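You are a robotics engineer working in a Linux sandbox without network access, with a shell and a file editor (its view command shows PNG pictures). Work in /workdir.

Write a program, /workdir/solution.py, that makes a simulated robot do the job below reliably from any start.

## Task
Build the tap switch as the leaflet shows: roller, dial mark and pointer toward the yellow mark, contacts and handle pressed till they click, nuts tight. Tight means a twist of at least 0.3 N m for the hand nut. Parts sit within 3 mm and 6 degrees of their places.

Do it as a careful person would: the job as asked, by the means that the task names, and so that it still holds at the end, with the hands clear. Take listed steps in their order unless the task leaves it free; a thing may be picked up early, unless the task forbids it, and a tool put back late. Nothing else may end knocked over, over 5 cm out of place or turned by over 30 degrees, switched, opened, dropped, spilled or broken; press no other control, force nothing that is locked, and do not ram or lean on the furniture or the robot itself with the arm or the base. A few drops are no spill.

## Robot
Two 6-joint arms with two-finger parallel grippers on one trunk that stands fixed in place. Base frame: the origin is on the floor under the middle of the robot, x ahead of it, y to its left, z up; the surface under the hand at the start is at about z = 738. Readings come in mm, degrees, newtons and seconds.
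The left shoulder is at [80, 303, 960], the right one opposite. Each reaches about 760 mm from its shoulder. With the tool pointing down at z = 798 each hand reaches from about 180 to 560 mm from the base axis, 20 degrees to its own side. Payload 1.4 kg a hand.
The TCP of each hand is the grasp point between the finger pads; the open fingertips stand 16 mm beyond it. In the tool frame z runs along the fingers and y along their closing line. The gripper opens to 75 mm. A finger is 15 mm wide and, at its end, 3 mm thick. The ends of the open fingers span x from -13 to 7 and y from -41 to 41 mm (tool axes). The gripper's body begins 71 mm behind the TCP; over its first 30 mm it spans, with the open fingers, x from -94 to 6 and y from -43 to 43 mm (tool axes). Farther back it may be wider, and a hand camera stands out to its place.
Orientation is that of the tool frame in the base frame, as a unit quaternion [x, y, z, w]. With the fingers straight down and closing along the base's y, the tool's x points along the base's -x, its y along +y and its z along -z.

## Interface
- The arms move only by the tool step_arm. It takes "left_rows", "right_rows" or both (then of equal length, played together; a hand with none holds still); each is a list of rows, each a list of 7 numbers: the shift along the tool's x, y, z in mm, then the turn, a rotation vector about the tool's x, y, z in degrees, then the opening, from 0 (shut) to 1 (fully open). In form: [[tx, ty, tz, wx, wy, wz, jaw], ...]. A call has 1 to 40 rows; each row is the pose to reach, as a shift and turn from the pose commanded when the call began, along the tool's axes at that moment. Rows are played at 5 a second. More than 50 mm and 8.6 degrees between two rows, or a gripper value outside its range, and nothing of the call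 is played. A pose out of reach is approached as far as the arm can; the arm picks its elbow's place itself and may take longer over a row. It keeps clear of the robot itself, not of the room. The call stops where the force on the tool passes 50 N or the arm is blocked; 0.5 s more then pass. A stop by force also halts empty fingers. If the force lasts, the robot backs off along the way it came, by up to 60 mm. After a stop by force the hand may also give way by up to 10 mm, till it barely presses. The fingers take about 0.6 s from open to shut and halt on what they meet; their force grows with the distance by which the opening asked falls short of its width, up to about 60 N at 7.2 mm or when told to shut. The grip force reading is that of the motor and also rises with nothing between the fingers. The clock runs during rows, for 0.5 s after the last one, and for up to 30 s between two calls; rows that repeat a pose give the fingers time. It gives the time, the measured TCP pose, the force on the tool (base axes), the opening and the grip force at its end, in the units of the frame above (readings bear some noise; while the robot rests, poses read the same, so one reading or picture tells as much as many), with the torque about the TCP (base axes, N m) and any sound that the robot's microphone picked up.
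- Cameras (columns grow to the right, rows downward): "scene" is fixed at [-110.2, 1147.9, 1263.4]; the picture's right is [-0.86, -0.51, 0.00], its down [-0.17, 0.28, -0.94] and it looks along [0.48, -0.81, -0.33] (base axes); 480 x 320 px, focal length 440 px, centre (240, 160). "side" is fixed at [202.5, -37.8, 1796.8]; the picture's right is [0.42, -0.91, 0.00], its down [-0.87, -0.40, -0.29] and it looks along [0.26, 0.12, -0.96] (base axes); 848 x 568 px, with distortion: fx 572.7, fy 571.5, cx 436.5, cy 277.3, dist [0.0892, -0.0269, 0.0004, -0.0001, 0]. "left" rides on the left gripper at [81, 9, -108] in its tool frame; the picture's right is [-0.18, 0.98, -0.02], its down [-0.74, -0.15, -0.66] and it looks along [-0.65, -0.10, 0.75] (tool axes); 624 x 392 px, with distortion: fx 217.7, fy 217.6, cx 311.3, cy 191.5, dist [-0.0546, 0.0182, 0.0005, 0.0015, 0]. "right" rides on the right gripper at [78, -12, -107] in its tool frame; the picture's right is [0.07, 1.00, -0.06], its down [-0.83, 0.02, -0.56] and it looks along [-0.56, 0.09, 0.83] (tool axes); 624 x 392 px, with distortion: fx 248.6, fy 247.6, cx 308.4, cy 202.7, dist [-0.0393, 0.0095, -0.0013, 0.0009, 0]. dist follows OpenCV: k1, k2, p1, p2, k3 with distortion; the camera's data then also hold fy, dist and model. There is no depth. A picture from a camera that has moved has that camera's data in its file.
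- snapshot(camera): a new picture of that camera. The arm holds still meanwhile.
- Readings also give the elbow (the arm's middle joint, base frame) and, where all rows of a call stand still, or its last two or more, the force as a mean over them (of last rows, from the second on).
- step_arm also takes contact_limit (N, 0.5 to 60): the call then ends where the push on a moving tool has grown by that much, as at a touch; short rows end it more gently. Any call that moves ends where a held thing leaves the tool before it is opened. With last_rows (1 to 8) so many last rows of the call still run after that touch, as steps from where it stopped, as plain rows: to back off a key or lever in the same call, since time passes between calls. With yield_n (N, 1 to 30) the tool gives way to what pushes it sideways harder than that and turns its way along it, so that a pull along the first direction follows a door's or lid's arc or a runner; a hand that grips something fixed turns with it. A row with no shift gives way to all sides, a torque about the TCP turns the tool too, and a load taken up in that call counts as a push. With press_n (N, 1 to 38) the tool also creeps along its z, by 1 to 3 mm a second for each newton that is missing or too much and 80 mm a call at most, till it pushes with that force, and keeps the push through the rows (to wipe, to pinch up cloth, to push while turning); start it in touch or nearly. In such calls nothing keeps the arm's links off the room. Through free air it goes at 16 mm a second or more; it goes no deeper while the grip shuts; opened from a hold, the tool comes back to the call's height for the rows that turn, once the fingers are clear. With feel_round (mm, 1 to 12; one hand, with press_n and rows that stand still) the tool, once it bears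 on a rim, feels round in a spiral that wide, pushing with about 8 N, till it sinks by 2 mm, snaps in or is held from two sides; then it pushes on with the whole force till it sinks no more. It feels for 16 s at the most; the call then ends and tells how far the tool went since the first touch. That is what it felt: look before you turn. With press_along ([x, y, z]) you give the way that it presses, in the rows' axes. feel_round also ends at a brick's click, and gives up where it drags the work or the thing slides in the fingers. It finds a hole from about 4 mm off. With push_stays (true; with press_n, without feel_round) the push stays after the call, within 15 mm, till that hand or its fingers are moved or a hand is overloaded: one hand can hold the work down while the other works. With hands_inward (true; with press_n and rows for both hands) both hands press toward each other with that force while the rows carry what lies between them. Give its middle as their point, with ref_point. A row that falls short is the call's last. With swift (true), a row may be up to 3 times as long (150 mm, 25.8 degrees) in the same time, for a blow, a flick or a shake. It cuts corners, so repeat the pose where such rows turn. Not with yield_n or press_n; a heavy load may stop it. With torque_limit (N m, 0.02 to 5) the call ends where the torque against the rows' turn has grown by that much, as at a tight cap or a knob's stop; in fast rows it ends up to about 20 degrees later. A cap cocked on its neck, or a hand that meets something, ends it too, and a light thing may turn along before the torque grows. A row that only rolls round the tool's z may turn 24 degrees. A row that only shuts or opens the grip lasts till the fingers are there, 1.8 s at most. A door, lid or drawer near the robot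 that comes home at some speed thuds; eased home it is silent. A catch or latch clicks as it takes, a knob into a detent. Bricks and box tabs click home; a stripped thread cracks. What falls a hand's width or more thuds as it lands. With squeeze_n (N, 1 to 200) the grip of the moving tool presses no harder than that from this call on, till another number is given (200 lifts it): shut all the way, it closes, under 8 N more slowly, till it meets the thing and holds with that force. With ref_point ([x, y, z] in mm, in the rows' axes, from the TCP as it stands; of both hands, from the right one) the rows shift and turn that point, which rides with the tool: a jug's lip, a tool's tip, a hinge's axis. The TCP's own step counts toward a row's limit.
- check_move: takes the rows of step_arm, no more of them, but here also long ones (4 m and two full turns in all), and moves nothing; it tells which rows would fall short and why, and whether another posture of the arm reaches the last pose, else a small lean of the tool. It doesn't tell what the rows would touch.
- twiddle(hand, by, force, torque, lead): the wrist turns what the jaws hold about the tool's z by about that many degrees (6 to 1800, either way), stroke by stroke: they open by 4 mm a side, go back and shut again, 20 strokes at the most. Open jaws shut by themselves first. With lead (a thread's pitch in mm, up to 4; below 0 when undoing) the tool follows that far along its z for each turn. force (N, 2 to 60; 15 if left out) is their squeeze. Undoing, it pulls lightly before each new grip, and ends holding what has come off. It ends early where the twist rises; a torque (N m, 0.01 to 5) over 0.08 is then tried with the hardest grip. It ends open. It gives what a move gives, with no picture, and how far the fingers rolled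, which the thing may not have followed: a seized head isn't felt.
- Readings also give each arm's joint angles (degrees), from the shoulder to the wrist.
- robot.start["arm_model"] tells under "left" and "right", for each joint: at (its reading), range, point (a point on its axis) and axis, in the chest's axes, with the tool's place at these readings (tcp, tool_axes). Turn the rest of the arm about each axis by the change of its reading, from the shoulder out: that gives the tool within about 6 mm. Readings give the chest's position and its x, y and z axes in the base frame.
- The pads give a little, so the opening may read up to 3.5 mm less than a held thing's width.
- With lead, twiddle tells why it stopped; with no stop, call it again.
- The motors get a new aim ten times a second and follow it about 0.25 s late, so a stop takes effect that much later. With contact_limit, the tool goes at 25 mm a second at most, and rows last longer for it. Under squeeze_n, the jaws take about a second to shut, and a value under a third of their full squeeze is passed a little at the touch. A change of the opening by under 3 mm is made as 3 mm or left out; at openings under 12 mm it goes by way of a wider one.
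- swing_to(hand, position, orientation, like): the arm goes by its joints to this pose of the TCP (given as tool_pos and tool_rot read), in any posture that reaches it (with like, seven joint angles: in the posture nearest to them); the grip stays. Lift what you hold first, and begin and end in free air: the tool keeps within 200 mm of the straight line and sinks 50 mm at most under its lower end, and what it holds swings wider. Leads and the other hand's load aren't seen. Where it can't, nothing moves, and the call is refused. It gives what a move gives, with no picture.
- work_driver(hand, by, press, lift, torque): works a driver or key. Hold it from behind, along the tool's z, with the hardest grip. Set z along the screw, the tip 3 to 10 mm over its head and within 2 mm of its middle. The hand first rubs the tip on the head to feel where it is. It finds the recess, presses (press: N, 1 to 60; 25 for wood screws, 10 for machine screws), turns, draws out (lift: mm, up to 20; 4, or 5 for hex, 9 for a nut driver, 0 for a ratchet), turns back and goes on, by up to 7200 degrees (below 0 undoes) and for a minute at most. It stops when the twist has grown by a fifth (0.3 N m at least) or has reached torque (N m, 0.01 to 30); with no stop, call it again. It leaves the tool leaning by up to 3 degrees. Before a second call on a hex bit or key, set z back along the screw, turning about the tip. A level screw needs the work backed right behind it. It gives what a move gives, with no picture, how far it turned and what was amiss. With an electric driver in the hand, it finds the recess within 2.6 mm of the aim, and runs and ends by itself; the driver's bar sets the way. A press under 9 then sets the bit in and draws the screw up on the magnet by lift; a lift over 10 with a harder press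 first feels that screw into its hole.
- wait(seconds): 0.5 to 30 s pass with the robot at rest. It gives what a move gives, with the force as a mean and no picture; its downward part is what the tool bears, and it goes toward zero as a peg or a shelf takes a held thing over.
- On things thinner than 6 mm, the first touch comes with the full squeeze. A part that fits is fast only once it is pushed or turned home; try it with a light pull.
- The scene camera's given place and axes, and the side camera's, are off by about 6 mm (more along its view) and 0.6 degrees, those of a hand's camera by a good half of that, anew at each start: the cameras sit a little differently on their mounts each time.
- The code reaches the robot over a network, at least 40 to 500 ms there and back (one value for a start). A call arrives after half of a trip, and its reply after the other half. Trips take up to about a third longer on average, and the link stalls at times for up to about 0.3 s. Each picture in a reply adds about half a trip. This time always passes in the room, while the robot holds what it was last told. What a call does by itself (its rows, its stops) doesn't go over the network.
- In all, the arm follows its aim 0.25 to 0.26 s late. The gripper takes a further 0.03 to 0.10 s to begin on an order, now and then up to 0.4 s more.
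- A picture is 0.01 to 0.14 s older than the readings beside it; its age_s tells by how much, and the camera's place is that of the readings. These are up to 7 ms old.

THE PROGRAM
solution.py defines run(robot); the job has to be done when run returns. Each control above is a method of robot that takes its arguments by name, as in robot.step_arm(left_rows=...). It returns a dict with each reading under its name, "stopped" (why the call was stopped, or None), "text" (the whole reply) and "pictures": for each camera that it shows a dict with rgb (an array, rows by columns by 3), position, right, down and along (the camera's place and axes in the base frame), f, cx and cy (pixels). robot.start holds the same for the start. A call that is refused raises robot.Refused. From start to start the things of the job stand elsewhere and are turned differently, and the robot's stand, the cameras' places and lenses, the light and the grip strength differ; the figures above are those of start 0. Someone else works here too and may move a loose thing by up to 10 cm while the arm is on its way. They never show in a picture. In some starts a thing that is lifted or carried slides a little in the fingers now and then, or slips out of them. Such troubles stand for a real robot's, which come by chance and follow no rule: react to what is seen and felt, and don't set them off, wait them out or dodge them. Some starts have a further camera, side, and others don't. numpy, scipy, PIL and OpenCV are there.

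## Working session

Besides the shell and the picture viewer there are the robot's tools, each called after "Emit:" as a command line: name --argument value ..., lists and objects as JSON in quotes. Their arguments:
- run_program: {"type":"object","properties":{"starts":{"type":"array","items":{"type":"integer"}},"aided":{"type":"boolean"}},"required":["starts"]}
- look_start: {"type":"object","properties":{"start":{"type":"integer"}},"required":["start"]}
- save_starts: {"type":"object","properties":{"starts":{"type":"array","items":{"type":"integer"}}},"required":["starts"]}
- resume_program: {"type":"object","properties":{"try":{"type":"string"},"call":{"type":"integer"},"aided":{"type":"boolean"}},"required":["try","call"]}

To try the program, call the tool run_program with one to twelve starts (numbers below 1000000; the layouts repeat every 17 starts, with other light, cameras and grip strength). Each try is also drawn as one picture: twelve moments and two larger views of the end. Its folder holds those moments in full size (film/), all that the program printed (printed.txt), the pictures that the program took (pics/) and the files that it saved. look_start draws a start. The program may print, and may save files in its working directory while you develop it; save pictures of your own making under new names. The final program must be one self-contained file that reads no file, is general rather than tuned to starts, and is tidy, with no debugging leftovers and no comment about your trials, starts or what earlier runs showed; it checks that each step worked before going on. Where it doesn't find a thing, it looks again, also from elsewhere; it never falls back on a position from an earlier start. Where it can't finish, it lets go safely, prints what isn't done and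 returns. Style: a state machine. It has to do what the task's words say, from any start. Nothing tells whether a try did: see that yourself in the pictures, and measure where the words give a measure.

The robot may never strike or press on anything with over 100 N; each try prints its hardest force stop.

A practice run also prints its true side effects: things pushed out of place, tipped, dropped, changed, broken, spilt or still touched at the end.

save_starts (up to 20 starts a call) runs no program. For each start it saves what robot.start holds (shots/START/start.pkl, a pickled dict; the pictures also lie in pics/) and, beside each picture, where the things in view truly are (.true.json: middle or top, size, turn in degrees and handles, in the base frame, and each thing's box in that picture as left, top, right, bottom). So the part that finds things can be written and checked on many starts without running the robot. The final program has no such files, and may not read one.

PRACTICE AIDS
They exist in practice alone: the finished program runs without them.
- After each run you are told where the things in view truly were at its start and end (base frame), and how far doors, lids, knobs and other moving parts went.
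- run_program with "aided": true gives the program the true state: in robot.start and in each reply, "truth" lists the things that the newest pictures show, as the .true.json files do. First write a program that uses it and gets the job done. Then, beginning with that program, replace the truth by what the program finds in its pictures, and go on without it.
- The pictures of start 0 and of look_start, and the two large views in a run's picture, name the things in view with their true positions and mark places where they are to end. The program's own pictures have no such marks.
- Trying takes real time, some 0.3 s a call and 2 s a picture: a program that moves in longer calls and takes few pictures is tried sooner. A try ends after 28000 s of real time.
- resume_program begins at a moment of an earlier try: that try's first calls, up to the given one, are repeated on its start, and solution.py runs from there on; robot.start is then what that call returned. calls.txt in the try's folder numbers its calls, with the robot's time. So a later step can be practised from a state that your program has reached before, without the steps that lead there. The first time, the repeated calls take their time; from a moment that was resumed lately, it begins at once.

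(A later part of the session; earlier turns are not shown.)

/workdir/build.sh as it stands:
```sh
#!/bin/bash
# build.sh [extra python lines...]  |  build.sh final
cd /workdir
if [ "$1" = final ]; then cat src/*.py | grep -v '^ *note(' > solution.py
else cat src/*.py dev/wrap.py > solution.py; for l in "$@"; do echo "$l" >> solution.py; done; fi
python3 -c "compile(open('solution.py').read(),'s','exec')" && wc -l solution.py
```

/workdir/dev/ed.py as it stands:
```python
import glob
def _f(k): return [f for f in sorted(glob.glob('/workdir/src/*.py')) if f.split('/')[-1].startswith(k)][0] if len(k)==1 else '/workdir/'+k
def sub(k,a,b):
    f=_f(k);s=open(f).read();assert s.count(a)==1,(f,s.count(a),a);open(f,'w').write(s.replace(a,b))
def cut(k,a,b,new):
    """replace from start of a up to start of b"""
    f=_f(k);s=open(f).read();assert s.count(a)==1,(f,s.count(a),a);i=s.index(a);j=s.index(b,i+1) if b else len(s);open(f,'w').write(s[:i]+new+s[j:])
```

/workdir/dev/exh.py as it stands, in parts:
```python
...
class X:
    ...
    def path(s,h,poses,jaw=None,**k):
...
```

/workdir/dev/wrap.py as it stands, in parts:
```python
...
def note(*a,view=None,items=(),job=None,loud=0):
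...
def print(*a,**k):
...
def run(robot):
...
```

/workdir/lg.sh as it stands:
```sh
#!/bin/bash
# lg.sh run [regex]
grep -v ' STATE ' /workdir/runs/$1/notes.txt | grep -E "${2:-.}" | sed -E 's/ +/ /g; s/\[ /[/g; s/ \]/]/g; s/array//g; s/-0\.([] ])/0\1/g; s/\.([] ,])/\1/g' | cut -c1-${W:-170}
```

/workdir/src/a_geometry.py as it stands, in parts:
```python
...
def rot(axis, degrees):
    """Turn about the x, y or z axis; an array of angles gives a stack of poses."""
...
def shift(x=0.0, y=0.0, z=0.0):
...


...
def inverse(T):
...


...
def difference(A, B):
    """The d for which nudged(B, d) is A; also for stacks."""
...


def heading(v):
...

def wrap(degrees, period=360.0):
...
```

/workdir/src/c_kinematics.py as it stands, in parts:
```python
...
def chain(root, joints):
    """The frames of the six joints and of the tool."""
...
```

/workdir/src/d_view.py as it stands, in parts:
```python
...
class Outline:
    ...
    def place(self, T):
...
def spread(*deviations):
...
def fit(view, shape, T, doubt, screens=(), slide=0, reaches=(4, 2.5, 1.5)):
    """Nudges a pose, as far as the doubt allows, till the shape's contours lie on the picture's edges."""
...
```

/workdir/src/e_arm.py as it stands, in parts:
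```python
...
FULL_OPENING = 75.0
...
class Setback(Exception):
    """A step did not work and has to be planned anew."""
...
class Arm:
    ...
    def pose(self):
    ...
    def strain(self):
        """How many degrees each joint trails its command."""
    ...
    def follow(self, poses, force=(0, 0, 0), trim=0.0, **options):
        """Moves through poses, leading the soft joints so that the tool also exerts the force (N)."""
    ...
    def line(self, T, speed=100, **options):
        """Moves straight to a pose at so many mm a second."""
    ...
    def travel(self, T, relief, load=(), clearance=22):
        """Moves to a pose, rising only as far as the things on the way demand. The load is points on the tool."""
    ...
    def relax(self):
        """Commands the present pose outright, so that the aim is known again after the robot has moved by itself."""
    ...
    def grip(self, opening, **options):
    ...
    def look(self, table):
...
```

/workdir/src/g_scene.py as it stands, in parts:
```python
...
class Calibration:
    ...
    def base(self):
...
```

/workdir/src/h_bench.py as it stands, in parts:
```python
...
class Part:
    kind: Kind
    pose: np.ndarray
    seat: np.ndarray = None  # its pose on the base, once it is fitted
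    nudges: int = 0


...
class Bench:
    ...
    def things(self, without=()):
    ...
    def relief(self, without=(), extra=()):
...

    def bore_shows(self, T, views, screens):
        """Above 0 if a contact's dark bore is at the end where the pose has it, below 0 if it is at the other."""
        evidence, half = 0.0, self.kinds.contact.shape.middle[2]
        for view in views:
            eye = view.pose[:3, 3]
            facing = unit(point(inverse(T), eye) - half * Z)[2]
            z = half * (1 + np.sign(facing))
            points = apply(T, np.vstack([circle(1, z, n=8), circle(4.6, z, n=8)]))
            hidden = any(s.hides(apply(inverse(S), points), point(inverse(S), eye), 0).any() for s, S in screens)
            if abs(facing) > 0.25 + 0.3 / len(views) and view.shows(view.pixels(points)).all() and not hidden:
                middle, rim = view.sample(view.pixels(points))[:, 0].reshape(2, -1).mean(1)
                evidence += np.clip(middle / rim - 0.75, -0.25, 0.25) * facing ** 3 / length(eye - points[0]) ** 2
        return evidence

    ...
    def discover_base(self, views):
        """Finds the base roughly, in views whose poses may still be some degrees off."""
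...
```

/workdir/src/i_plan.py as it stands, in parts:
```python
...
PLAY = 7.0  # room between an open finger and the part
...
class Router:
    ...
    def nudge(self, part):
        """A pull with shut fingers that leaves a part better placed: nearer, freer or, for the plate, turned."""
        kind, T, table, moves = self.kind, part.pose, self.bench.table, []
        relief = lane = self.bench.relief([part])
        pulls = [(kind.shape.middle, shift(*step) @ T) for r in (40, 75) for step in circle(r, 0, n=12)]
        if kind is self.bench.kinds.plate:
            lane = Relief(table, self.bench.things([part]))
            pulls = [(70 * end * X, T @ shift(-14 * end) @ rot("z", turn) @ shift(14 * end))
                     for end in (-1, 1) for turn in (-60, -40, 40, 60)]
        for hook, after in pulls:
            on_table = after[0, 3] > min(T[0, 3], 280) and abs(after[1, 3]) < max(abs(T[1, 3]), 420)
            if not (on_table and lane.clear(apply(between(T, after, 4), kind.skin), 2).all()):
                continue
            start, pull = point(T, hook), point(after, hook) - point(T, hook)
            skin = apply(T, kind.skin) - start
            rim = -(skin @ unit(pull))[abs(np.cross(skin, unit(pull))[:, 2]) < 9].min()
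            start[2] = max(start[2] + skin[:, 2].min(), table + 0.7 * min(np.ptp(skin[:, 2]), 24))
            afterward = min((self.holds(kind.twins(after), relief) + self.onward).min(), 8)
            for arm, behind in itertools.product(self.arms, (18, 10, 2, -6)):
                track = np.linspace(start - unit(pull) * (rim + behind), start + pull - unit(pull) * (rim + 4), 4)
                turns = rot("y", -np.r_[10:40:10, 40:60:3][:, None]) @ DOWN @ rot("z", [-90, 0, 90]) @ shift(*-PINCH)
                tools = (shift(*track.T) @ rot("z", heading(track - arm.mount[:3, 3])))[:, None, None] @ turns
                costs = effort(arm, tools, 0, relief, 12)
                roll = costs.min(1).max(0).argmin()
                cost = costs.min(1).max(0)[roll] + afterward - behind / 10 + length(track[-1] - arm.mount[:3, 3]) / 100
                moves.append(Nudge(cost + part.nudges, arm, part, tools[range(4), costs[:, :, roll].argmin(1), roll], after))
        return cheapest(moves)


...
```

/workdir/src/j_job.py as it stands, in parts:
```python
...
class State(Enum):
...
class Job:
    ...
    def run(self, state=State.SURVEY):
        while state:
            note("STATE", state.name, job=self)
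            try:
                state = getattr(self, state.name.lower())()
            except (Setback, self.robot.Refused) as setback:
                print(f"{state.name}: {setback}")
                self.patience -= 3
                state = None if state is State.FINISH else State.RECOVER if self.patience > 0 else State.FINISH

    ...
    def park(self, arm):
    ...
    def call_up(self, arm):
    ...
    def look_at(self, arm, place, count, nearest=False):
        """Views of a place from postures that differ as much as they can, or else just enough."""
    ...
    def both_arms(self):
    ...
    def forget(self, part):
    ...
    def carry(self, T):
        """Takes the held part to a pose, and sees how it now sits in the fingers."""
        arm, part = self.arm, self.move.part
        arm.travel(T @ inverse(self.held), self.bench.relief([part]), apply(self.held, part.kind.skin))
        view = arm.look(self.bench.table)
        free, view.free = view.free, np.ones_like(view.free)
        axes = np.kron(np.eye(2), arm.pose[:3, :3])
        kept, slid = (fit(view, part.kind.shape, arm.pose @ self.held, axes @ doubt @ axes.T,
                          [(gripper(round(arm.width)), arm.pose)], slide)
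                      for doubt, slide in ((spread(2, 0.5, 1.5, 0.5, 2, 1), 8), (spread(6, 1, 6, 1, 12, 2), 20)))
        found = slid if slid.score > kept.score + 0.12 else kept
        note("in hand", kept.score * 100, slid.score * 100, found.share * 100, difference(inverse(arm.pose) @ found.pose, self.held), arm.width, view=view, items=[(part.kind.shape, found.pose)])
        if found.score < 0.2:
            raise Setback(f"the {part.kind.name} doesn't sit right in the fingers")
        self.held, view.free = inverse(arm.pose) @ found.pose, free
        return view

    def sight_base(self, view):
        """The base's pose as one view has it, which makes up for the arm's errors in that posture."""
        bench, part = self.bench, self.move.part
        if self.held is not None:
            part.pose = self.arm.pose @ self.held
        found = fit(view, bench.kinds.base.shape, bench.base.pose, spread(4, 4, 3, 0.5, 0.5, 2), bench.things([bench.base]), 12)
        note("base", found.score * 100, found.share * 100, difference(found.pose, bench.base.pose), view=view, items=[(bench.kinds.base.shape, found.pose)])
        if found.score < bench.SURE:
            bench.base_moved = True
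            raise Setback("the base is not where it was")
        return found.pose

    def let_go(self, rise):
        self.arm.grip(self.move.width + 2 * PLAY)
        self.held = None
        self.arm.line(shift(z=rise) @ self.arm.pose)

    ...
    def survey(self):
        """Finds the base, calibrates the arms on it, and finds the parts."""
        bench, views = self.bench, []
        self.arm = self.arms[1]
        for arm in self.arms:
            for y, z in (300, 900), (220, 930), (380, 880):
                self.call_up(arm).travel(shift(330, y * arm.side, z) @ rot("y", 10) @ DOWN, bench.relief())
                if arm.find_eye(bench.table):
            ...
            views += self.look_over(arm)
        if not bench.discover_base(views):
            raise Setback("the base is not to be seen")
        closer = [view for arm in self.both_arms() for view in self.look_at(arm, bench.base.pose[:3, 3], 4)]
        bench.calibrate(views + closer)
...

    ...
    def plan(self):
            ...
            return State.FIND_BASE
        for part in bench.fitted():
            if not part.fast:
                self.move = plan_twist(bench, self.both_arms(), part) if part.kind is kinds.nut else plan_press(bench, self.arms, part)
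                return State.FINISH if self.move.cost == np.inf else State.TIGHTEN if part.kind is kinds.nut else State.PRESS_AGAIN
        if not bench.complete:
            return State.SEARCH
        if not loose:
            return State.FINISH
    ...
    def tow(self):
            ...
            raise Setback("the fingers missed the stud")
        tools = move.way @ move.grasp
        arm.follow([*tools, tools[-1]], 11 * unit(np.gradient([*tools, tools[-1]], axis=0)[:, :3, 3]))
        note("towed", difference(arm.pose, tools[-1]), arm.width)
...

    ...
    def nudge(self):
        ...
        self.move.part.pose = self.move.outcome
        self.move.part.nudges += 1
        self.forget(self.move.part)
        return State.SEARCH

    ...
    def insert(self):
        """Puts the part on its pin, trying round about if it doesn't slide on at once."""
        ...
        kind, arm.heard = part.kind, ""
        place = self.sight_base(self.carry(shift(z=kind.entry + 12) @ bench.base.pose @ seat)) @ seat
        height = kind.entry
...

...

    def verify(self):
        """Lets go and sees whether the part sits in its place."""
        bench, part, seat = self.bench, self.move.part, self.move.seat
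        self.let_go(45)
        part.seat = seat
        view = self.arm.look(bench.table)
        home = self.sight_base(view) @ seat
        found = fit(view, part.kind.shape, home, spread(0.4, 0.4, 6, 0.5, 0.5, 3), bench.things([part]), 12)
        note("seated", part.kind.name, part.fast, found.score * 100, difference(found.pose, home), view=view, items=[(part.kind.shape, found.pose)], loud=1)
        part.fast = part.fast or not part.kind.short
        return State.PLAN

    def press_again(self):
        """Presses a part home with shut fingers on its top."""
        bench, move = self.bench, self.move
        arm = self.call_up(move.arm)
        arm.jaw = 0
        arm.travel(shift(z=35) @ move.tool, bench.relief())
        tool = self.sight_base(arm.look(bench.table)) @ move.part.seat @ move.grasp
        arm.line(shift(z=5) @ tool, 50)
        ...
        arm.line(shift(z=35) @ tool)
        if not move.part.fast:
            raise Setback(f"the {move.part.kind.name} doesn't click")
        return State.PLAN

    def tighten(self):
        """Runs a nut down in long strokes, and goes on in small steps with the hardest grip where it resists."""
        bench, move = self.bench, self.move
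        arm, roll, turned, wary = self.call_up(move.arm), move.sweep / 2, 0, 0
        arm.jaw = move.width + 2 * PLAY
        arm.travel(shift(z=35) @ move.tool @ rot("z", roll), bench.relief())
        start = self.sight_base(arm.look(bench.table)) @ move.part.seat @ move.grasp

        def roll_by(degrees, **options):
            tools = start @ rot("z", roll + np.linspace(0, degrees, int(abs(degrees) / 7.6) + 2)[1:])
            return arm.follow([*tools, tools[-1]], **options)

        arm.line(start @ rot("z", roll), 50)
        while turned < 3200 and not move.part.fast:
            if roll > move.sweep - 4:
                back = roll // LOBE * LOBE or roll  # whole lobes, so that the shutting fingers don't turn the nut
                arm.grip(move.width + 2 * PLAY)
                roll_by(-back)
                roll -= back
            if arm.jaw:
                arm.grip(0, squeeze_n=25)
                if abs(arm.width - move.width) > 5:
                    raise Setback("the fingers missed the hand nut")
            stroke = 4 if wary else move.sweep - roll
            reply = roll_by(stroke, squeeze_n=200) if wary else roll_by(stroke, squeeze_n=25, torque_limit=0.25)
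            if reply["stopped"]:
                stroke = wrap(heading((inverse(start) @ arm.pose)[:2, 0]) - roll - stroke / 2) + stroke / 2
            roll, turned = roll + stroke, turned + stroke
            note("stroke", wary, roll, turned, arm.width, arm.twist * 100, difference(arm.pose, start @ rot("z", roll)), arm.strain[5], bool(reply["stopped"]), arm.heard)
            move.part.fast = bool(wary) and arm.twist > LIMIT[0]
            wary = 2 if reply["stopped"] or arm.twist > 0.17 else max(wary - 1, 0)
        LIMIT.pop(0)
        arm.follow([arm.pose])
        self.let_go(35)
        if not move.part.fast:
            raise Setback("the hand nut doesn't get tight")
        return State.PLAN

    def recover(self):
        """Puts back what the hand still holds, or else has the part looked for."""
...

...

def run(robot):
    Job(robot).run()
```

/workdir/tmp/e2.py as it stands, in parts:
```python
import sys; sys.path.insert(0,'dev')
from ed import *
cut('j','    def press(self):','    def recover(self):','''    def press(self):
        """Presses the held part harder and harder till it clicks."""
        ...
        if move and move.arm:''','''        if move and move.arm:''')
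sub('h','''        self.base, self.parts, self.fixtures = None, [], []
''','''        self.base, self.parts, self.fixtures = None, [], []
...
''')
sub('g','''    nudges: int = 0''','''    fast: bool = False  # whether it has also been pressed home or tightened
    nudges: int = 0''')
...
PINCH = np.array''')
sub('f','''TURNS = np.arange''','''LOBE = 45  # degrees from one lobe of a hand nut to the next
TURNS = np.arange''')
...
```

```bash
cd /workdir && W=80 ./lg.sh 021_start12 'twist|stopped|seated' | awk '{print}' | tail -48 | cut -d' ' -f3- ; python3 - <<'EOF'
s=open('/workdir/tmp/e2.py').read()
i=s.index("sub('g','''    nudges")
open('/workdir/tmp/e3.py','w').write("import sys; sys.path.insert(0,'dev')\nfrom ed import *\n"+s[i:].replace("sub('g',","sub('h',",1))
EOF
python3 tmp/e3.py && ./build.sh "RESUME=('017_start12',471)" "LIMIT=[.6,1.6]" "STOP=lambda job: not LIMIT or job.patience<105"
```

```text
twist 28.4 39.0 [-0.6 -0.2 -1.6 -0.6 0.3 -17] 3.3 
twist 28.4 45.0 [-0.7 -0.2 -1.6 -0.6 0.3 -18.8] 3.4 
twist 28.6 48.0 [-0.8 0 -1.6 -0.7 0.3 -20.8] 3.5 
twist 28.6 46.0 [-1.1 0.2 -1.7 -0.6 0.3 -22.8] 3.4 
twist 28.6 35.0 [-0.8 -0.1 -1.8 -0.7 0 -24.9] 3.3 
twist 28.6 42.0 [-1.2 0.3 -1.9 -0.6 0.1 -27.1] 3.1 
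twist 28.6 42.0 [-1.1 0.5 -1.9 -0.6 0.2 -29.6] 2.6 
twist 28.6 35.0 [-1 0.4 -1.9 -0.5 0.1 -31.9] 2.4 
twist 28.6 29.0 [-1.3 0.4 -2 -0.4 0.1 -34.1] 2.2 
twist 28.6 25.0 [-1.2 0.4 -2.2 -0.3 0.3 -35.9] 2.3 
twist 28.4 31.0 [-1 0.3 -2.2 -0.4 -0.1 -37.9] 2.3 
twist 28.4 34.0 [-1.1 0.2 -2.3 -0.5 0.3 -39.6] 2.7 
twist 28.6 40.0 [-1 0.2 -2.3 -0.6 0.1 -41.1] 3.1 
twist 28.6 48.0 [-1.2 0.5 -2.3 -0.5 0.1 -42.6] 3.6 
twist 28.6 49.0 [-1.2 0.5 -2.3 -0.7 -0.1 -44.4] 3.8 
twist 28.7 52.0 [-1.3 0.7 -2.4 -0.8 0 -46.1] 4.2 
seated hand nut 89.5 76.4 [0 0.2 2 0.1 -0.1 -0.5] [ov4]
twist 28.6 20.0 [1.7 1.1 -2.1 0.3 -0.1 -0.8] 1.2 
twist 28.6 17.0 [1.2 0.6 -2.2 0 0 -2.5] 1.6 
twist 28.6 18.0 [1 -0.3 -2 0.1 0.2 -4.2] 2.0 
twist 28.4 23.0 [1.5 0.3 -2.3 0.1 0 -6] 2.0 
twist 28.4 23.0 [0.5 -1.1 -2.3 0.1 0.1 -8] 2.2 
twist 28.4 33.0 [1.2 0.1 -2.3 0 0.1 -9.2] 2.8 
twist 28.4 40.0 [0.5 -0.6 -2.8 0.1 0.3 -11.4] 2.7 
twist 28.6 52.0 [1.2 -0.6 -2.2 0.1 0.3 -13.6] 2.5 
twist 28.4 37.0 [1 -0.4 -2.7 0 0.1 -15.1] 3.0 
twist 28.4 44.0 [1 -0.8 -2.5 0.1 0.3 -16.9] 3.3 
twist 28.6 60.0 [2 0.1 -2.6 0.2 0.4 -18.9] 3.4 
twist 28.6 45.0 [1.2 -0.6 -2.8 0.2 0.1 -20.8] 3.4 
twist 28.6 43.0 [1.1 -0.9 -2.8 0.1 0.3 -22.7] 3.5 
twist 28.6 38.0 [1.4 -0.6 -3 0.2 0.5 -25.5] 2.7 
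twist 28.6 33.0 [1.5 -0.5 -2.9 0.1 0.1 -27.5] 2.8 
twist 28.6 30.0 [1.6 -0.5 -2.9 0.1 0 -29.4] 2.8 
twist 28.6 26.0 [1.6 -0.7 -3 -0.1 -0.1 -31.7] 2.5 
twist 28.4 24.0 [1.9 -0.6 -3.1 0 0 -34] 2.2 
twist 28.4 30.0 [2.1 -0.4 -3.1 0.1 0.4 -35.8] 2.4 
twist 28.4 32.0 [2.3 -0.3 -2.9 0 0 -37.1] 3.1 
twist 28.4 44.0 [2.5 -0.1 -3 0 0.2 -38.8] 3.4 
twist 28.4 43.0 [2.8 0 -2.9 0 0.2 -40.2] 4.0 
twist 28.6 58.0 [3.1 0 -3 -0.1 0.1 -42.2] 4.1 
twist 28.6 56.0 [3.3 0.2 -3.2 0 0.4 -44] 4.2 
twist 28.6 46.0 [3.9 0.2 -2.4 0.2 0.2 -46.2] 4.0 
twist 28.6 43.0 [4.4 0.2 -2.8 0.1 0.1 -48.3] 3.9 
twist 28.6 33.0 [4.7 0 -3.1 0.1 -0.1 -50.4] 3.8 
twist 28.2 27.0 [5.2 0.2 -3.4 0.2 -0.3 -53.7] 2.5 
twist 28.1 28.0 [6.1 0.1 -2.7 0.5 -0.9 -55.4] 2.8 
twist 28.0 33.0 [6.3 0 -2.9 0.7 -0.7 -57.2] 3.0 
seated hand nut 82.2 75.3 [0 -0.1 1.5 0.1 0 0.4] [ov8]
1723 solution.py
```

```bash
cd /workdir && cat > tmp/e4.py <<'EOF'
import sys; sys.path.insert(0,'dev')
from ed import *
cut('j','    def tighten(self):','    def recover(self):','''    def tighten(self):
        """Runs a nut down in long strokes. Where it resists, small steps follow till it is tight or the pads slip."""
        bench, move = self.bench, self.move
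        arm, roll, turned = self.call_up(move.arm), move.sweep % LOBE, 0
        arm.jaw = move.width + 2 * PLAY
        arm.travel(shift(z=35) @ move.tool @ rot("z", roll), bench.relief())
        start = self.sight_base(arm.look(bench.table)) @ move.part.seat @ move.grasp

        def roll_by(degrees, **options):
            tools = start @ rot("z", roll + np.linspace(0, degrees, int(abs(degrees) / 8) + 2)[1:])
            return arm.follow([*tools, tools[-1]], **options)

        arm.line(start @ rot("z", roll), 50)
        wary, twists = 0, [0]
        while turned < 3200 and len(twists) < 12 and max(twists) < 2 * TIGHT:
            if roll > move.sweep - 4:
                back = roll // LOBE * LOBE or roll  # whole lobes, so that the shutting fingers don't turn the nut
                arm.grip(move.width + 2 * PLAY)
                roll_by(-back)
                roll -= back
            if arm.jaw:
                arm.grip(0, squeeze_n=200)
            if abs(arm.width - move.width) > 5:
                raise Setback("the fingers missed the hand nut")
            stroke = 4 if wary else move.sweep - roll
            stopped = roll_by(stroke, torque_limit=1.0 if wary else 0.4)["stopped"]
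            if stopped:
                stroke = wrap(heading((inverse(start) @ arm.pose)[:2, 0]) - roll - stroke / 2) + stroke / 2
            roll, turned, resists = roll + stroke, turned + max(stroke, 4), arm.twist > TIGHT / 2
            note("stroke", wary, roll, turned, arm.width, arm.twist * 100, difference(arm.pose, start @ rot("z", roll)), arm.strain[5], bool(stopped), arm.heard)
            wary = 2 if stopped or resists else max(wary - 1, 0)
            twists = twists + [arm.twist] * resists if wary else [0]
        arm.follow([arm.pose])
        self.let_go(30)
        move.part.fast = max(twists) > TIGHT
        return State.PLAN

''')
sub('f','''LOBE = 45''','''TIGHT = 0.3  # N m
LOBE = 45''')
EOF
python3 tmp/e4.py && ./build.sh "RESUME=('017_start12',471)" "STOP=lambda job: job.patience<100"
```

```text
1722 solution.py
```

Emit:
resume_program --try "017_start12" --call 471 --aided true

```text
start 12: the program ran to its end; ended at 1546 s after 308 calls; force stops 0; side effects: none; picture: runs/022_start12/film.png
truly, at the start (base frame, mm): tap switch base middle [547.0, -1.0, 796.0], turned -115.0 degrees; rotor middle [447.0, -216.0, 783.0], turned 177.0 degrees; spacer middle [279.0, 177.0, 771.0], turned -1.0 degrees; spacer middle [565.0, 257.0, 771.0], turned -18.0 degrees; dial plate middle [614.0, -222.0, 766.0], turned -89.0 degrees; fixed contact middle [322.0, 354.0, 755.0], turned 28.0 degrees; fixed contact middle [555.0, 369.0, 755.0], turned -150.0 degrees; fixed contact middle [363.0, -293.0, 755.0], turned 83.0 degrees; fixed contact middle [385.0, 19.0, 755.0], turned -117.0 degrees; fixed contact middle [320.0, 23.0, 755.0], turned 74.0 degrees; fixed contact middle [396.0, 124.0, 755.0], turned -49.0 degrees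; hand nut middle [548.0, 216.0, 757.0], turned 62.0 degrees; hand nut middle [517.0, -160.0, 757.0], turned 138.0 degrees; pointer handle middle [531.0, -406.0, 760.0], turned 50.0 degrees
truly, at the end (base frame, mm): tap switch base middle [343.0, 1.0, 796.0], turned 173.0 degrees; rotor middle [344.0, 14.0, 811.0], turned 174.0 degrees; spacer middle [266.0, 10.0, 799.0], turned -142.0 degrees; spacer middle [421.0, -9.0, 799.0], turned 156.0 degrees; dial plate middle [343.0, -1.0, 826.0], turned 173.0 degrees; fixed contact middle [358.0, -34.0, 789.0], turned 68.0 degrees; fixed contact middle [320.0, -30.0, 789.0], turned -147.0 degrees; hand nut middle [420.0, -8.0, 840.0], turned -125.0 degrees; hand nut middle [265.0, 10.0, 840.0], turned 31.0 degrees; pointer handle middle [343.0, -1.0, 847.0], turned 175.0 degrees
```

```bash
cd /workdir && W=100 ./lg.sh 022_start12 'stroke|seated|PRINT|pressed' | cut -d' ' -f2- | sed 's/stroke //; s/False//' | awk '$2!="0" || NR%4==0 || /True/'
```

```text
1000s seated hand nut  68.9 [-0.2 -0.5 7.5 0 -0.2 -0.2] [ov5]
1049s 0 235 675 28.6 3.0 [-1.2 0.7 -0.6 -0.1 0.1 0.1] 0.1  
1112s 0 235 1575 28.6 7.0 [-1 0.4 -0.9 -0.1 0.1 0.3] 0.3  
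1141s 0 151.1 1941.1 28.4 2.0 [-0.1 -0.8 -0.1 0.1 -0.3 0] 0.0 True 
1142s 2 155.1 1945.1 28.4 34.0 [0 -1 -0.1 -0.1 -0.2 3.2] 3.0  
1142s 2 159.1 1949.1 28.4 42.0 [0.5 -0.7 0 -0.1 -0.2 4.3] 4.0  
1144s 2 163.1 1953.1 28.6 46.0 [0.6 -0.8 0 -0.1 -0.4 4.6] 4.3  
1144s 2 167.1 1957.1 28.6 39.0 [0.1 -0.8 -0.1 0 -0.5 4] 3.6  
1146s 2 171.1 1961.1 28.6 42.0 [0.3 -0.8 0.1 0.1 -0.5 3.2] 2.9  
1146s 2 175.1 1965.1 28.4 32.0 [0.9 -0.7 0.1 -0.2 -0.6 3.1] 2.9  
1147s 2 179.1 1969.1 28.4 41.0 [0.9 -0.8 0.1 -0.2 -0.7 3.4] 3.2  
1148s 2 183.1 1973.1 28.6 54.0 [0.8 -0.7 0 -0.1 -0.9 4.4] 4.1  
1149s 2 187.1 1977.1 28.7 52.0 [0.4 -0.7 0 -0.3 -0.7 4.6] 4.2  
1150s 2 191.1 1981.1 28.9 53.0 [-0.9 -0.6 -0.2 -0.2 -0.5 3.7] 3.5  
1151s 2 195.1 1985.1 28.8 32.0 [-0.3 -0.5 -0.2 -0.1 -0.6 3.2] 3.1  
1181s seated hand nut  79.2 [0 0 8.7 0 0 0.4] [ov11]
1204s 0 65 90 28.7 1.0 [0.7 -1.5 -0.7 -0.5 0.3 0.6] 0.8  
1230s 0 65 270 28.7 5.0 [0.2 0.3 -0.1 -0.3 0.2 0.8] 0.8  
1256s 0 65 450 28.7 4.0 [0 0.2 -0.6 -0.3 0 0.8] 0.8  
1282s 0 65 630 28.8 4.0 [0.3 0.3 -1.2 0.1 0 1.1] 1.1  
1307s 0 65 810 28.8 7.0 [-0.2 0 -1.4 -0.1 -0.1 1.1] 1.0  
1333s 0 65 990 28.8 7.0 [0.7 -0.2 -1.3 -0.1 0 0.8] 1.0  
1359s 0 65 1170 28.7 6.0 [0 -0.2 -0.7 -0.3 0 0.7] 0.7  
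1384s 0 65 1350 28.7 6.0 [0.3 -1.2 -1.1 -0.3 0 0.7] 0.8  
1410s 0 65 1530 28.8 6.0 [0 -0.5 -0.7 -0.3 0 0.8] 0.9  
1436s 0 65 1710 28.8 9.0 [0 -0.6 -1.5 -0.2 0.1 0.7] 0.8  
1461s 0 65 1890 28.9 6.0 [-0.3 0.2 -1.4 -0.1 -0.2 1.1] 1.1  
1480s 2 24 1984 28.6 26.0 [-0.2 -0.1 -0.9 -0.2 0 2.6] 2.6  
1480s 2 28 1988 28.6 44.0 [0 -0.5 -0.8 -0.4 0.2 3.3] 3.4  
1482s 2 32 1992 28.6 46.0 [-0.2 -0.3 -0.8 -0.4 0.3 3.7] 3.7  
1482s 2 36 1996 28.6 43.0 [0 -0.5 -0.9 -0.4 0.1 3.3] 3.4  
1483s 2 40 2000 28.6 28.0 [-0.2 -0.3 -0.6 -0.3 0.1 3.2] 3.1  
1484s 2 44 2004 28.6 20.0 [-0.4 0.5 -0.6 -0.2 -0.1 2.6] 2.5  
1486s 2 48 2008 28.4 42.0 [-1.3 1.2 -1 -0.4 0.1 2.8] 2.5  
1486s 2 52 2012 28.4 53.0 [-0.7 1.4 -0.7 -0.2 -0.3 4.1] 3.8  
1487s 2 56 2016 28.6 45.0 [-0.6 2.3 -0.7 -0.2 0 4.7] 4.3  
1488s 2 60 2020 28.6 45.0 [-0.6 3.2 -0.6 -0.3 0.1 4.1] 3.7  
1534s pressed 16 [347.5 -1.2 854.7] snap
1537s seated handle True 91.4 [0.3 0.1 -0.3 -0.1 0.1 1.4] [ov19]
```

View /workdir/runs/022_start12/film.png

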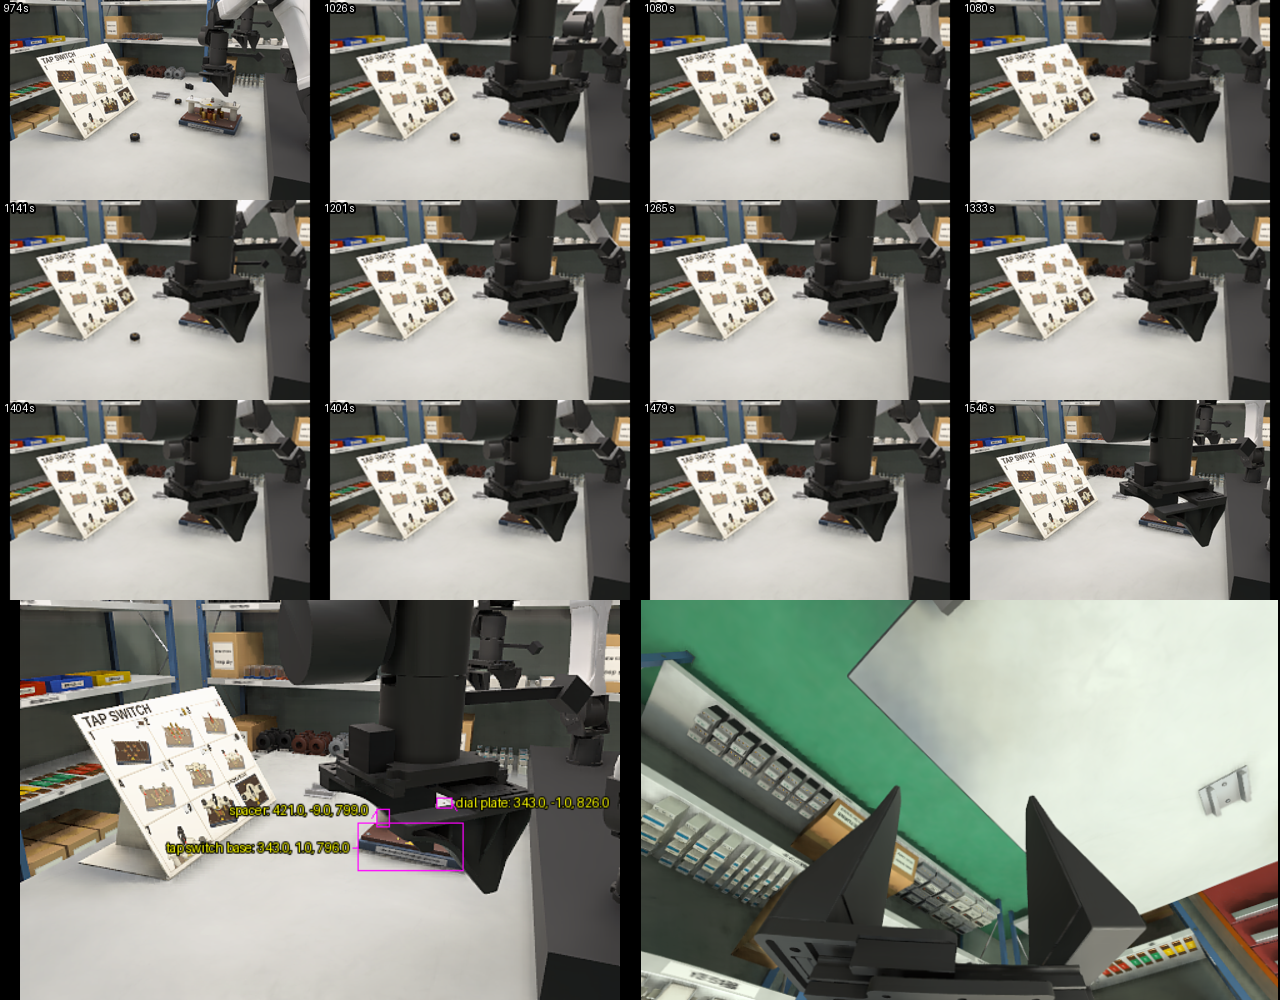

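```bash
cd /workdir && cat > tmp/e5.py <<'EOF'
import sys; sys.path.insert(0,'dev')
from ed import *
cut('j','    def verify(self):','    def press_again(self):','''    def verify(self):
        """Lets go and, unless the part has clicked, sees whether it sits in its place."""
        arm, bench, part = self.arm, self.bench, self.move.part
        self.let_go(45)
        part.seat = self.move.seat
        part.pose = bench.base.pose @ part.seat
        if not part.fast:
            views = itertools.chain([arm.look(bench.table)], self.look_at(arm, part.pose[:3, 3], 2))
            if any(bench.shows_seated(part, view) for view in views):
                part.fast = not part.kind.short
            else:
                print(f"The {part.kind.name} is not in its place.")
                self.forget(part)
        return State.PLAN

''')
sub('h','''    def bore_shows(self''','''    def sight_base(self, view):
        """The base's pose as one view has it, which makes up for the arm's errors in that posture."""
        return fit(view, self.kinds.base.shape, self.base.pose, spread(4, 4, 3, 0.5, 0.5, 2), self.things([self.base]), 12)

    def shows_seated(self, part, view):
        home = shift(z=part.kind.short) @ self.sight_base(view).pose @ part.seat
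        found = fit(view, part.kind.shape, home, spread(0.4, 0.4, 6, 0.5, 0.5, 3), self.things([part]), 12)
        note("seated", part.kind.name, found.score * 100, found.share * 100, difference(found.pose, home), view=view, items=[(part.kind.shape, found.pose)], loud=1)
        return found.score > self.LIKELY and abs(found.pose[2, 3] - home[2, 3]) < 5

    def bore_shows(self''')
cut('j','    def sight_base(self, view):','    def let_go','''    def sight_seat(self, view, seat):
        found = self.bench.sight_base(view)
        note("base", found.score * 100, found.share * 100, difference(found.pose, self.bench.base.pose), view=view, items=[(self.bench.kinds.base.shape, found.pose)])
        if found.score < self.bench.SURE:
            self.bench.base_moved = True
            raise Setback("the base is not where it was")
        return found.pose @ seat

''')
sub('j','''self.sight_base(self.carry(shift(z=kind.entry + 12) @ bench.base.pose @ seat)) @ seat''','''self.sight_seat(self.carry(shift(z=kind.entry + 12) @ bench.base.pose @ seat), seat)''')
sub('j','''tool = self.sight_base(arm.look(bench.table)) @ move.part.seat @ move.grasp''','''tool = self.sight_seat(arm.look(bench.table), move.part.seat) @ move.grasp''')
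sub('j','''start = self.sight_base(arm.look(bench.table)) @ move.part.seat @ move.grasp''','''start = self.sight_seat(arm.look(bench.table), move.part.seat) @ move.grasp''')
sub('j','''        self.held, view.free = inverse(arm.pose) @ found.pose, free
''','''        self.held, part.pose, view.free = inverse(arm.pose) @ found.pose, found.pose, free
''')
sub('j','''        if not move.part.fast:
            raise Setback(f"the {move.part.kind.name} doesn't click")
''','')
cut('j','''        for part in bench.fitted():
            if not part.fast''','''        if not bench.complete:''','''        for part in bench.fitted():
            if not part.fast and part.tries < 3:
                part.tries += 1
                planner, state = (plan_twist, State.TIGHTEN) if part.kind is kinds.nut else (plan_press, State.PRESS_AGAIN)
                self.move = planner(bench, self.both_arms(), part)
                return state if self.move.cost < np.inf else State.FINISH
''')
sub('h','''    nudges: int = 0''','''    tries: int = 0  # to make it fast''')
sub('j','''        self.move.part.nudges += 1
''','')
sub('i','cost + part.nudges','cost')
cut('j','    def recover(self):','def run(robot)','''    def recover(self):
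        """Puts back what the hand still holds, or else has the part looked for."""
        arm, move = self.arm, self.move
        if not self.bench.base:
            return State.SURVEY if self.patience > 0 else State.FINISH
        arm.relax()
        if move and move.arm:
            move.arm.mishaps.append(move.tool if self.held is None else move.way[-1] @ move.grasp)
        if self.held is not None:
            arm.grip(0)
            if arm.width > 4 and self.patience > -10:
                arm.line(shift(z=move.part.kind.entry + 10) @ arm.pose, 40)
                move.way = move.way[:1]
                return State.SET_DOWN
            move.part.pose, self.held = arm.pose @ self.held, None
        arm.grip(max(arm.width + 2 * PLAY, arm.jaw))
        if move and move.part and move.part.seat is None:
            self.forget(move.part)
        self.move = None
        arm.line(shift(z=np.clip(self.bench.table + 170 - arm.pose[2, 3], 0, 45)) @ arm.pose)
        return State.PLAN

    def finish(self):
        for kind in self.bench.kinds.order:
            fitted = self.bench.fitted(kind)
            if len(fitted) < len(kind.seats):
                print(f"Not done: {len(kind.seats) - len(fitted)} x {kind.name} not fitted.")
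            if not all(part.fast for part in fitted):
                print(f"Not done: a {kind.name} is in its place, but not fast.")
        for arm in self.both_arms():
            arm.jaw = FULL_OPENING
            self.park(arm)


''')
sub('j','''state = None if state is State.FINISH else State.RECOVER if self.patience > 0 else State.FINISH''','''state = None if state is State.FINISH else State.RECOVER if self.patience > -20 else State.FINISH''')
sub('j','''        if found.score < 0.2:
            raise Setback(f"the {part.kind.name} doesn't sit right in the fingers")
        self.held, part.pose, view.free = inverse(arm.pose) @ found.pose, found.pose, free
''','''        if found.score > 0.2:
            self.held = inverse(arm.pose) @ found.pose
        elif len(self.move.way) > 1:
            raise Setback(f"the {part.kind.name} doesn't sit right in the fingers")
        part.pose, view.free = arm.pose @ self.held, free
''')
sub('j','''        if not bench.discover_base(views):
            raise''','''        if not bench.discover_base(views):
            self.patience -= 25
            raise''')
sub('j','''        tools = move.way @ move.grasp
''','''        tools, bench.base_moved = move.way @ move.grasp, True
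''')
EOF
python3 tmp/e5.py && ./build.sh "STOP=lambda job: job.patience<50"
```

```text
1736 solution.py
```

```bash
cd /workdir && ls runs | tail -3 && tail -3 solution.py && grep -c "shows_seated" solution.py
```

```text
020_start12
021_start12
022_start12
    import resource
    note('cpu',time.process_time()-t0,'MB',resource.getrusage(0).ru_maxrss//1024)
STOP=lambda job: job.patience<50
2
```

Emit:
run_program --starts '[35,36,5,6,7,13]' --aided true

```text
start 35: the program ran to its end; ended at 4554 s after 1463 calls; force stops 0; side effects: none; picture: runs/023_start35/film.png
truly, at the start (base frame, mm): tap switch base middle [540.0, -12.0, 793.0], turned -91.0 degrees; rotor middle [528.0, 187.0, 780.0], turned 167.0 degrees; spacer middle [382.0, 35.0, 769.0], turned -157.0 degrees; spacer middle [605.0, 271.0, 769.0], turned 79.0 degrees; dial plate middle [652.0, -269.0, 766.0], turned -84.0 degrees; fixed contact middle [613.0, 102.0, 755.0], turned 141.0 degrees; fixed contact middle [317.0, 227.0, 755.0], turned 0.0 degrees; fixed contact middle [431.0, 171.0, 755.0], turned -30.0 degrees; fixed contact middle [693.0, 97.0, 755.0], turned 146.0 degrees; fixed contact middle [547.0, 125.0, 755.0], turned -4.0 degrees; fixed contact middle [484.0, 240.0, 755.0], turned 3.0 degrees; hand nut middle [553.0, -248.0, 757.0], turned 156.0 degrees; hand nut middle [422.0, -99.0, 757.0], turned 15.0 degrees; pointer handle middle [381.0, -22.0, 760.0], turned -166.0 degrees
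truly, at the end (base frame, mm): tap switch base middle [540.0, -12.0, 793.0], turned -91.0 degrees; rotor middle [528.0, 187.0, 780.0], turned 167.0 degrees; spacer middle [282.0, -148.0, 769.0], turned -77.0 degrees; spacer middle [605.0, 271.0, 769.0], turned 79.0 degrees; dial plate middle [652.0, -269.0, 766.0], turned -84.0 degrees; fixed contact middle [613.0, 102.0, 755.0], turned 141.0 degrees; fixed contact middle [317.0, 227.0, 755.0], turned 0.0 degrees; fixed contact middle [431.0, 171.0, 755.0], turned -30.0 degrees; fixed contact middle [693.0, 97.0, 755.0], turned 146.0 degrees; fixed contact middle [547.0, 125.0, 755.0], turned -4.0 degrees; fixed contact middle [484.0, 240.0, 755.0], turned 3.0 degrees; hand nut middle [553.0, -248.0, 757.0], turned 156.0 degrees; hand nut middle [362.0, -149.0, 757.0], turned -56.0 degrees; pointer handle middle [323.0, -291.0, 760.0], turned -149.0 degrees; leaflet middle [829.0, 69.0, 875.0], turned -87.0 degrees

start 36: the program ran to its end; ended at 1081 s after 509 calls; force stops 0; side effects: none; picture: runs/023_start36/film.png
truly, at the start (base frame, mm): tap switch base middle [539.0, -63.0, 781.0], turned -109.0 degrees; rotor middle [412.0, 217.0, 768.0], turned 58.0 degrees; spacer middle [405.0, 97.0, 757.0], turned 156.0 degrees; spacer middle [528.0, 157.0, 757.0], turned -156.0 degrees; dial plate middle [590.0, -295.0, 752.0], turned -91.0 degrees; fixed contact middle [414.0, 12.0, 741.0], turned 16.0 degrees; fixed contact middle [610.0, 87.0, 741.0], turned -142.0 degrees; fixed contact middle [451.0, 260.0, 741.0], turned 106.0 degrees; fixed contact middle [523.0, 280.0, 741.0], turned -122.0 degrees; fixed contact middle [565.0, 216.0, 741.0], turned 92.0 degrees;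 fixed contact middle [462.0, 374.0, 741.0], turned 152.0 degrees; hand nut middle [395.0, 279.0, 744.0], turned -36.0 degrees; hand nut middle [378.0, -65.0, 744.0], turned 3.0 degrees; pointer handle middle [410.0, -292.0, 747.0], turned 130.0 degrees
truly, at the end (base frame, mm): tap switch base middle [328.0, -11.0, 781.0], turned 165.0 degrees; rotor middle [330.0, 2.0, 796.0], turned 167.0 degrees; spacer middle [255.0, 7.0, 784.0], turned 167.0 degrees; spacer middle [400.0, -31.0, 784.0], turned -171.0 degrees; dial plate middle [464.0, -148.0, 738.0], turned -107.0 degrees; fixed contact middle [318.0, 25.0, 774.0], turned -129.0 degrees; fixed contact middle [363.0, -20.0, 774.0], turned 118.0 degrees; fixed contact middle [337.0, -46.0, 774.0], turned 147.0 degrees; fixed contact middle [302.0, -37.0, 774.0], turned 12.0 degrees; fixed contact middle [353.0, 15.0, 774.0], turned 58.0 degrees; fixed contact middle [292.0, -1.0, 774.0], turned 13.0 degrees; hand nut middle [395.0, 279.0, 744.0], turned -36.0 degrees; hand nut middle [389.0, -225.0, 744.0], turned 2.0 degrees; pointer handle middle [410.0, -292.0, 747.0], turned 130.0 degrees; leaflet middle [809.0, -47.0, 858.0], turned -97.0 degrees
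INSERT: the left arm was stopped: stopped in row 9 (left hand): the held thing left the tool; the commanded pose is now the measured one
PICK_UP: the fingers missed the dial plate
INSERT: the right arm was stopped: stopped in row 5 (right hand): the held thing left the tool; the commanded pose is now the measured one
PICK_UP: the fingers missed the dial plate
INSERT: the right arm was stopped: stopped in row 4 (right hand): the held thing left the tool; the commanded pose is now the measured one
PICK_UP: the fingers missed the dial plate
PICK_UP: the fingers missed the dial plate

start 5: the program ran to its end; ended at 1262 s after 557 calls; force stops 0; side effects: none; picture: runs/023_start5/film.png
truly, at the start (base frame, mm): tap switch base middle [582.0, 60.0, 788.0], turned -68.0 degrees; rotor middle [649.0, 255.0, 775.0], turned 162.0 degrees; spacer middle [395.0, -193.0, 764.0], turned -131.0 degrees; spacer middle [445.0, 84.0, 764.0], turned 36.0 degrees; dial plate middle [660.0, -230.0, 760.0], turned -80.0 degrees; fixed contact middle [538.0, -139.0, 749.0], turned 138.0 degrees; fixed contact middle [685.0, 161.0, 749.0], turned -80.0 degrees; fixed contact middle [511.0, 259.0, 749.0], turned 3.0 degrees; fixed contact middle [458.0, 189.0, 749.0], turned -128.0 degrees; fixed contact middle [450.0, -116.0, 749.0], turned -9.0 degrees; fixed contact middle [409.0, 368.0, 749.0], turned -88.0 degrees; hand nut middle [419.0, 258.0, 751.0], turned 161.0 degrees; hand nut middle [550.0, -242.0, 751.0], turned -89.0 degrees; pointer handle middle [412.0, -35.0, 754.0], turned 153.0 degrees
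truly, at the end (base frame, mm): tap switch base middle [309.0, 15.0, 788.0], turned 27.0 degrees; rotor middle [315.0, 3.0, 802.0], turned 27.0 degrees; spacer middle [373.0, 48.0, 790.0], turned 64.0 degrees; spacer middle [244.0, -19.0, 790.0], turned -146.0 degrees; dial plate middle [309.0, 16.0, 816.0], turned 28.0 degrees; fixed contact middle [310.0, 50.0, 781.0], turned -70.0 degrees; fixed contact middle [338.0, -4.0, 781.0], turned 54.0 degrees; fixed contact middle [279.0, 34.0, 781.0], turned 41.0 degrees; fixed contact middle [277.0, -2.0, 781.0], turned -40.0 degrees; fixed contact middle [307.0, -21.0, 781.0], turned 143.0 degrees; fixed contact middle [340.0, 31.0, 781.0], turned 60.0 degrees; hand nut middle [244.0, -19.0, 829.0], turned -100.0 degrees; hand nut middle [373.0, 48.0, 829.0], turned -96.0 degrees; pointer handle middle [308.0, 16.0, 835.0], turned 28.0 degrees

start 6: the program ran to its end; ended at 1310 s after 577 calls; force stops 0; side effects: none; picture: runs/023_start6/film.png
truly, at the start (base frame, mm): tap switch base middle [572.0, -121.0, 790.0], turned -9.0 degrees; rotor middle [513.0, -478.0, 778.0], turned -110.0 degrees; spacer middle [362.0, -11.0, 766.0], turned -115.0 degrees; spacer middle [369.0, -126.0, 766.0], turned -41.0 degrees; dial plate middle [660.0, -391.0, 761.0], turned -79.0 degrees; fixed contact middle [375.0, -174.0, 750.0], turned 29.0 degrees; fixed contact middle [498.0, 187.0, 750.0], turned 65.0 degrees; fixed contact middle [328.0, -494.0, 750.0], turned -3.0 degrees; fixed contact middle [449.0, 85.0, 750.0], turned -173.0 degrees; fixed contact middle [527.0, 277.0, 750.0], turned -66.0 degrees; fixed contact middle [527.0, 108.0, 750.0], turned -161.0 degrees; hand nut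 middle [393.0, -76.0, 753.0], turned -112.0 degrees; hand nut middle [447.0, -199.0, 753.0], turned -120.0 degrees; pointer handle middle [460.0, -353.0, 756.0], turned 177.0 degrees
truly, at the end (base frame, mm): tap switch base middle [299.0, -21.0, 790.0], turned -31.0 degrees; rotor middle [293.0, -32.0, 805.0], turned -30.0 degrees; spacer middle [234.0, 18.0, 793.0], turned 88.0 degrees; spacer middle [365.0, -60.0, 793.0], turned -115.0 degrees; dial plate middle [300.0, -21.0, 820.0], turned -31.0 degrees; fixed contact middle [267.0, -38.0, 783.0], turned -42.0 degrees; fixed contact middle [300.0, 16.0, 783.0], turned -119.0 degrees; fixed contact middle [332.0, -3.0, 783.0], turned -133.0 degrees; fixed contact middle [299.0, -57.0, 783.0], turned -72.0 degrees; fixed contact middle [331.0, -39.0, 783.0], turned 119.0 degrees; fixed contact middle [268.0, -2.0, 783.0], turned -42.0 degrees; hand nut middle [364.0, -59.0, 833.0], turned 140.0 degrees; hand nut middle [234.0, 18.0, 833.0], turned 179.0 degrees; pointer handle middle [301.0, -19.0, 840.0], turned -30.0 degrees

start 7: the program ran to its end; ended at 1506 s after 724 calls; force stops 0; side effects: none; picture: runs/023_start7/film.png
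truly, at the start (base frame, mm): tap switch base middle [523.0, 70.0, 780.0], turned -93.0 degrees; rotor middle [297.0, -148.0, 768.0], turned 171.0 degrees; spacer middle [674.0, 47.0, 757.0], turned -128.0 degrees; spacer middle [628.0, 160.0, 757.0], turned 116.0 degrees; dial plate middle [591.0, -239.0, 753.0], turned -100.0 degrees; fixed contact middle [514.0, -131.0, 742.0], turned -102.0 degrees; fixed contact middle [493.0, 247.0, 742.0], turned -164.0 degrees; fixed contact middle [358.0, -319.0, 742.0], turned 76.0 degrees; fixed contact middle [611.0, -46.0, 742.0], turned 174.0 degrees; fixed contact middle [642.0, 379.0, 742.0], turned -122.0 degrees; fixed contact middle [412.0, -114.0, 742.0], turned 161.0 degrees; hand nut middle [538.0, 381.0, 744.0], turned 0.0 degrees; hand nut middle [332.0, -19.0, 744.0], turned 118.0 degrees; pointer handle middle [485.0, -297.0, 747.0], turned -9.0 degrees
truly, at the end (base frame, mm): tap switch base middle [304.0, 4.0, 780.0], turned -161.0 degrees; rotor middle [300.0, 16.0, 795.0], turned -160.0 degrees; spacer middle [373.0, 29.0, 783.0], turned 84.0 degrees; spacer middle [235.0, -20.0, 783.0], turned 97.0 degrees; dial plate middle [304.0, 3.0, 809.0], turned -161.0 degrees; fixed contact middle [277.0, 27.0, 773.0], turned -36.0 degrees; fixed contact middle [297.0, -31.0, 773.0], turned 150.0 degrees; fixed contact middle [270.0, -8.0, 773.0], turned 29.0 degrees; fixed contact middle [338.0, 16.0, 773.0], turned -123.0 degrees; fixed contact middle [331.0, -19.0, 773.0], turned -85.0 degrees; fixed contact middle [310.0, 39.0, 773.0], turned -165.0 degrees; hand nut middle [373.0, 28.0, 822.0], turned 45.0 degrees; hand nut middle [235.0, -21.0, 822.0], turned -115.0 degrees; pointer handle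 middle [304.0, 2.0, 828.0], turned -160.0 degrees
INSERT: the contact doesn't go on
PICK_UP: the fingers missed the contact

start 13: the program ran to its end; ended at 1566 s after 672 calls; force stops 0; side effects: ts nut0 on the floor; picture: runs/023_start13/film.png
truly, at the start (base frame, mm): tap switch base middle [522.0, 26.0, 785.0], turned -93.0 degrees; rotor middle [323.0, 88.0, 773.0], turned 167.0 degrees; spacer middle [298.0, 5.0, 763.0], turned 46.0 degrees; spacer middle [509.0, 249.0, 763.0], turned -28.0 degrees; dial plate middle [587.0, -213.0, 760.0], turned -92.0 degrees; fixed contact middle [495.0, -332.0, 749.0], turned -12.0 degrees; fixed contact middle [472.0, -125.0, 749.0], turned -5.0 degrees; fixed contact middle [616.0, 95.0, 749.0], turned 87.0 degrees; fixed contact middle [326.0, 173.0, 749.0], turned -88.0 degrees; fixed contact middle [418.0, -349.0, 749.0], turned 5.0 degrees; fixed contact middle [538.0, 414.0, 749.0], turned 113.0 degrees; hand nut middle [436.0, 239.0, 751.0], turned -85.0 degrees; hand nut middle [630.0, 303.0, 751.0], turned 109.0 degrees; pointer handle middle [624.0, 169.0, 753.0], turned 94.0 degrees
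truly, at the end (base frame, mm): tap switch base middle [321.0, -19.0, 785.0], turned 124.0 degrees; rotor middle [330.0, -12.0, 798.0], turned 124.0 degrees; spacer middle [358.0, -75.0, 788.0], turned 116.0 degrees; spacer middle [282.0, 38.0, 788.0], turned -81.0 degrees; dial plate middle [319.0, -19.0, 812.0], turned 124.0 degrees; fixed contact middle [306.0, -49.0, 778.0], turned 93.0 degrees; fixed contact middle [336.0, 11.0, 778.0], turned -117.0 degrees; fixed contact middle [354.0, -17.0, 778.0], turned -118.0 degrees; fixed contact middle [339.0, -47.0, 778.0], turned -118.0 degrees; fixed contact middle [287.0, -21.0, 778.0], turned -55.0 degrees; fixed contact middle [302.0, 9.0, 778.0], turned -68.0 degrees; hand nut middle [-6.0, 605.0, 11.0], turned -70.0 degrees; hand nut middle [630.0, 303.0, 751.0], turned 109.0 degrees; pointer handle middle [624.0, 169.0, 753.0], turned 94.0 degrees
The hand nut is not in its place.
```

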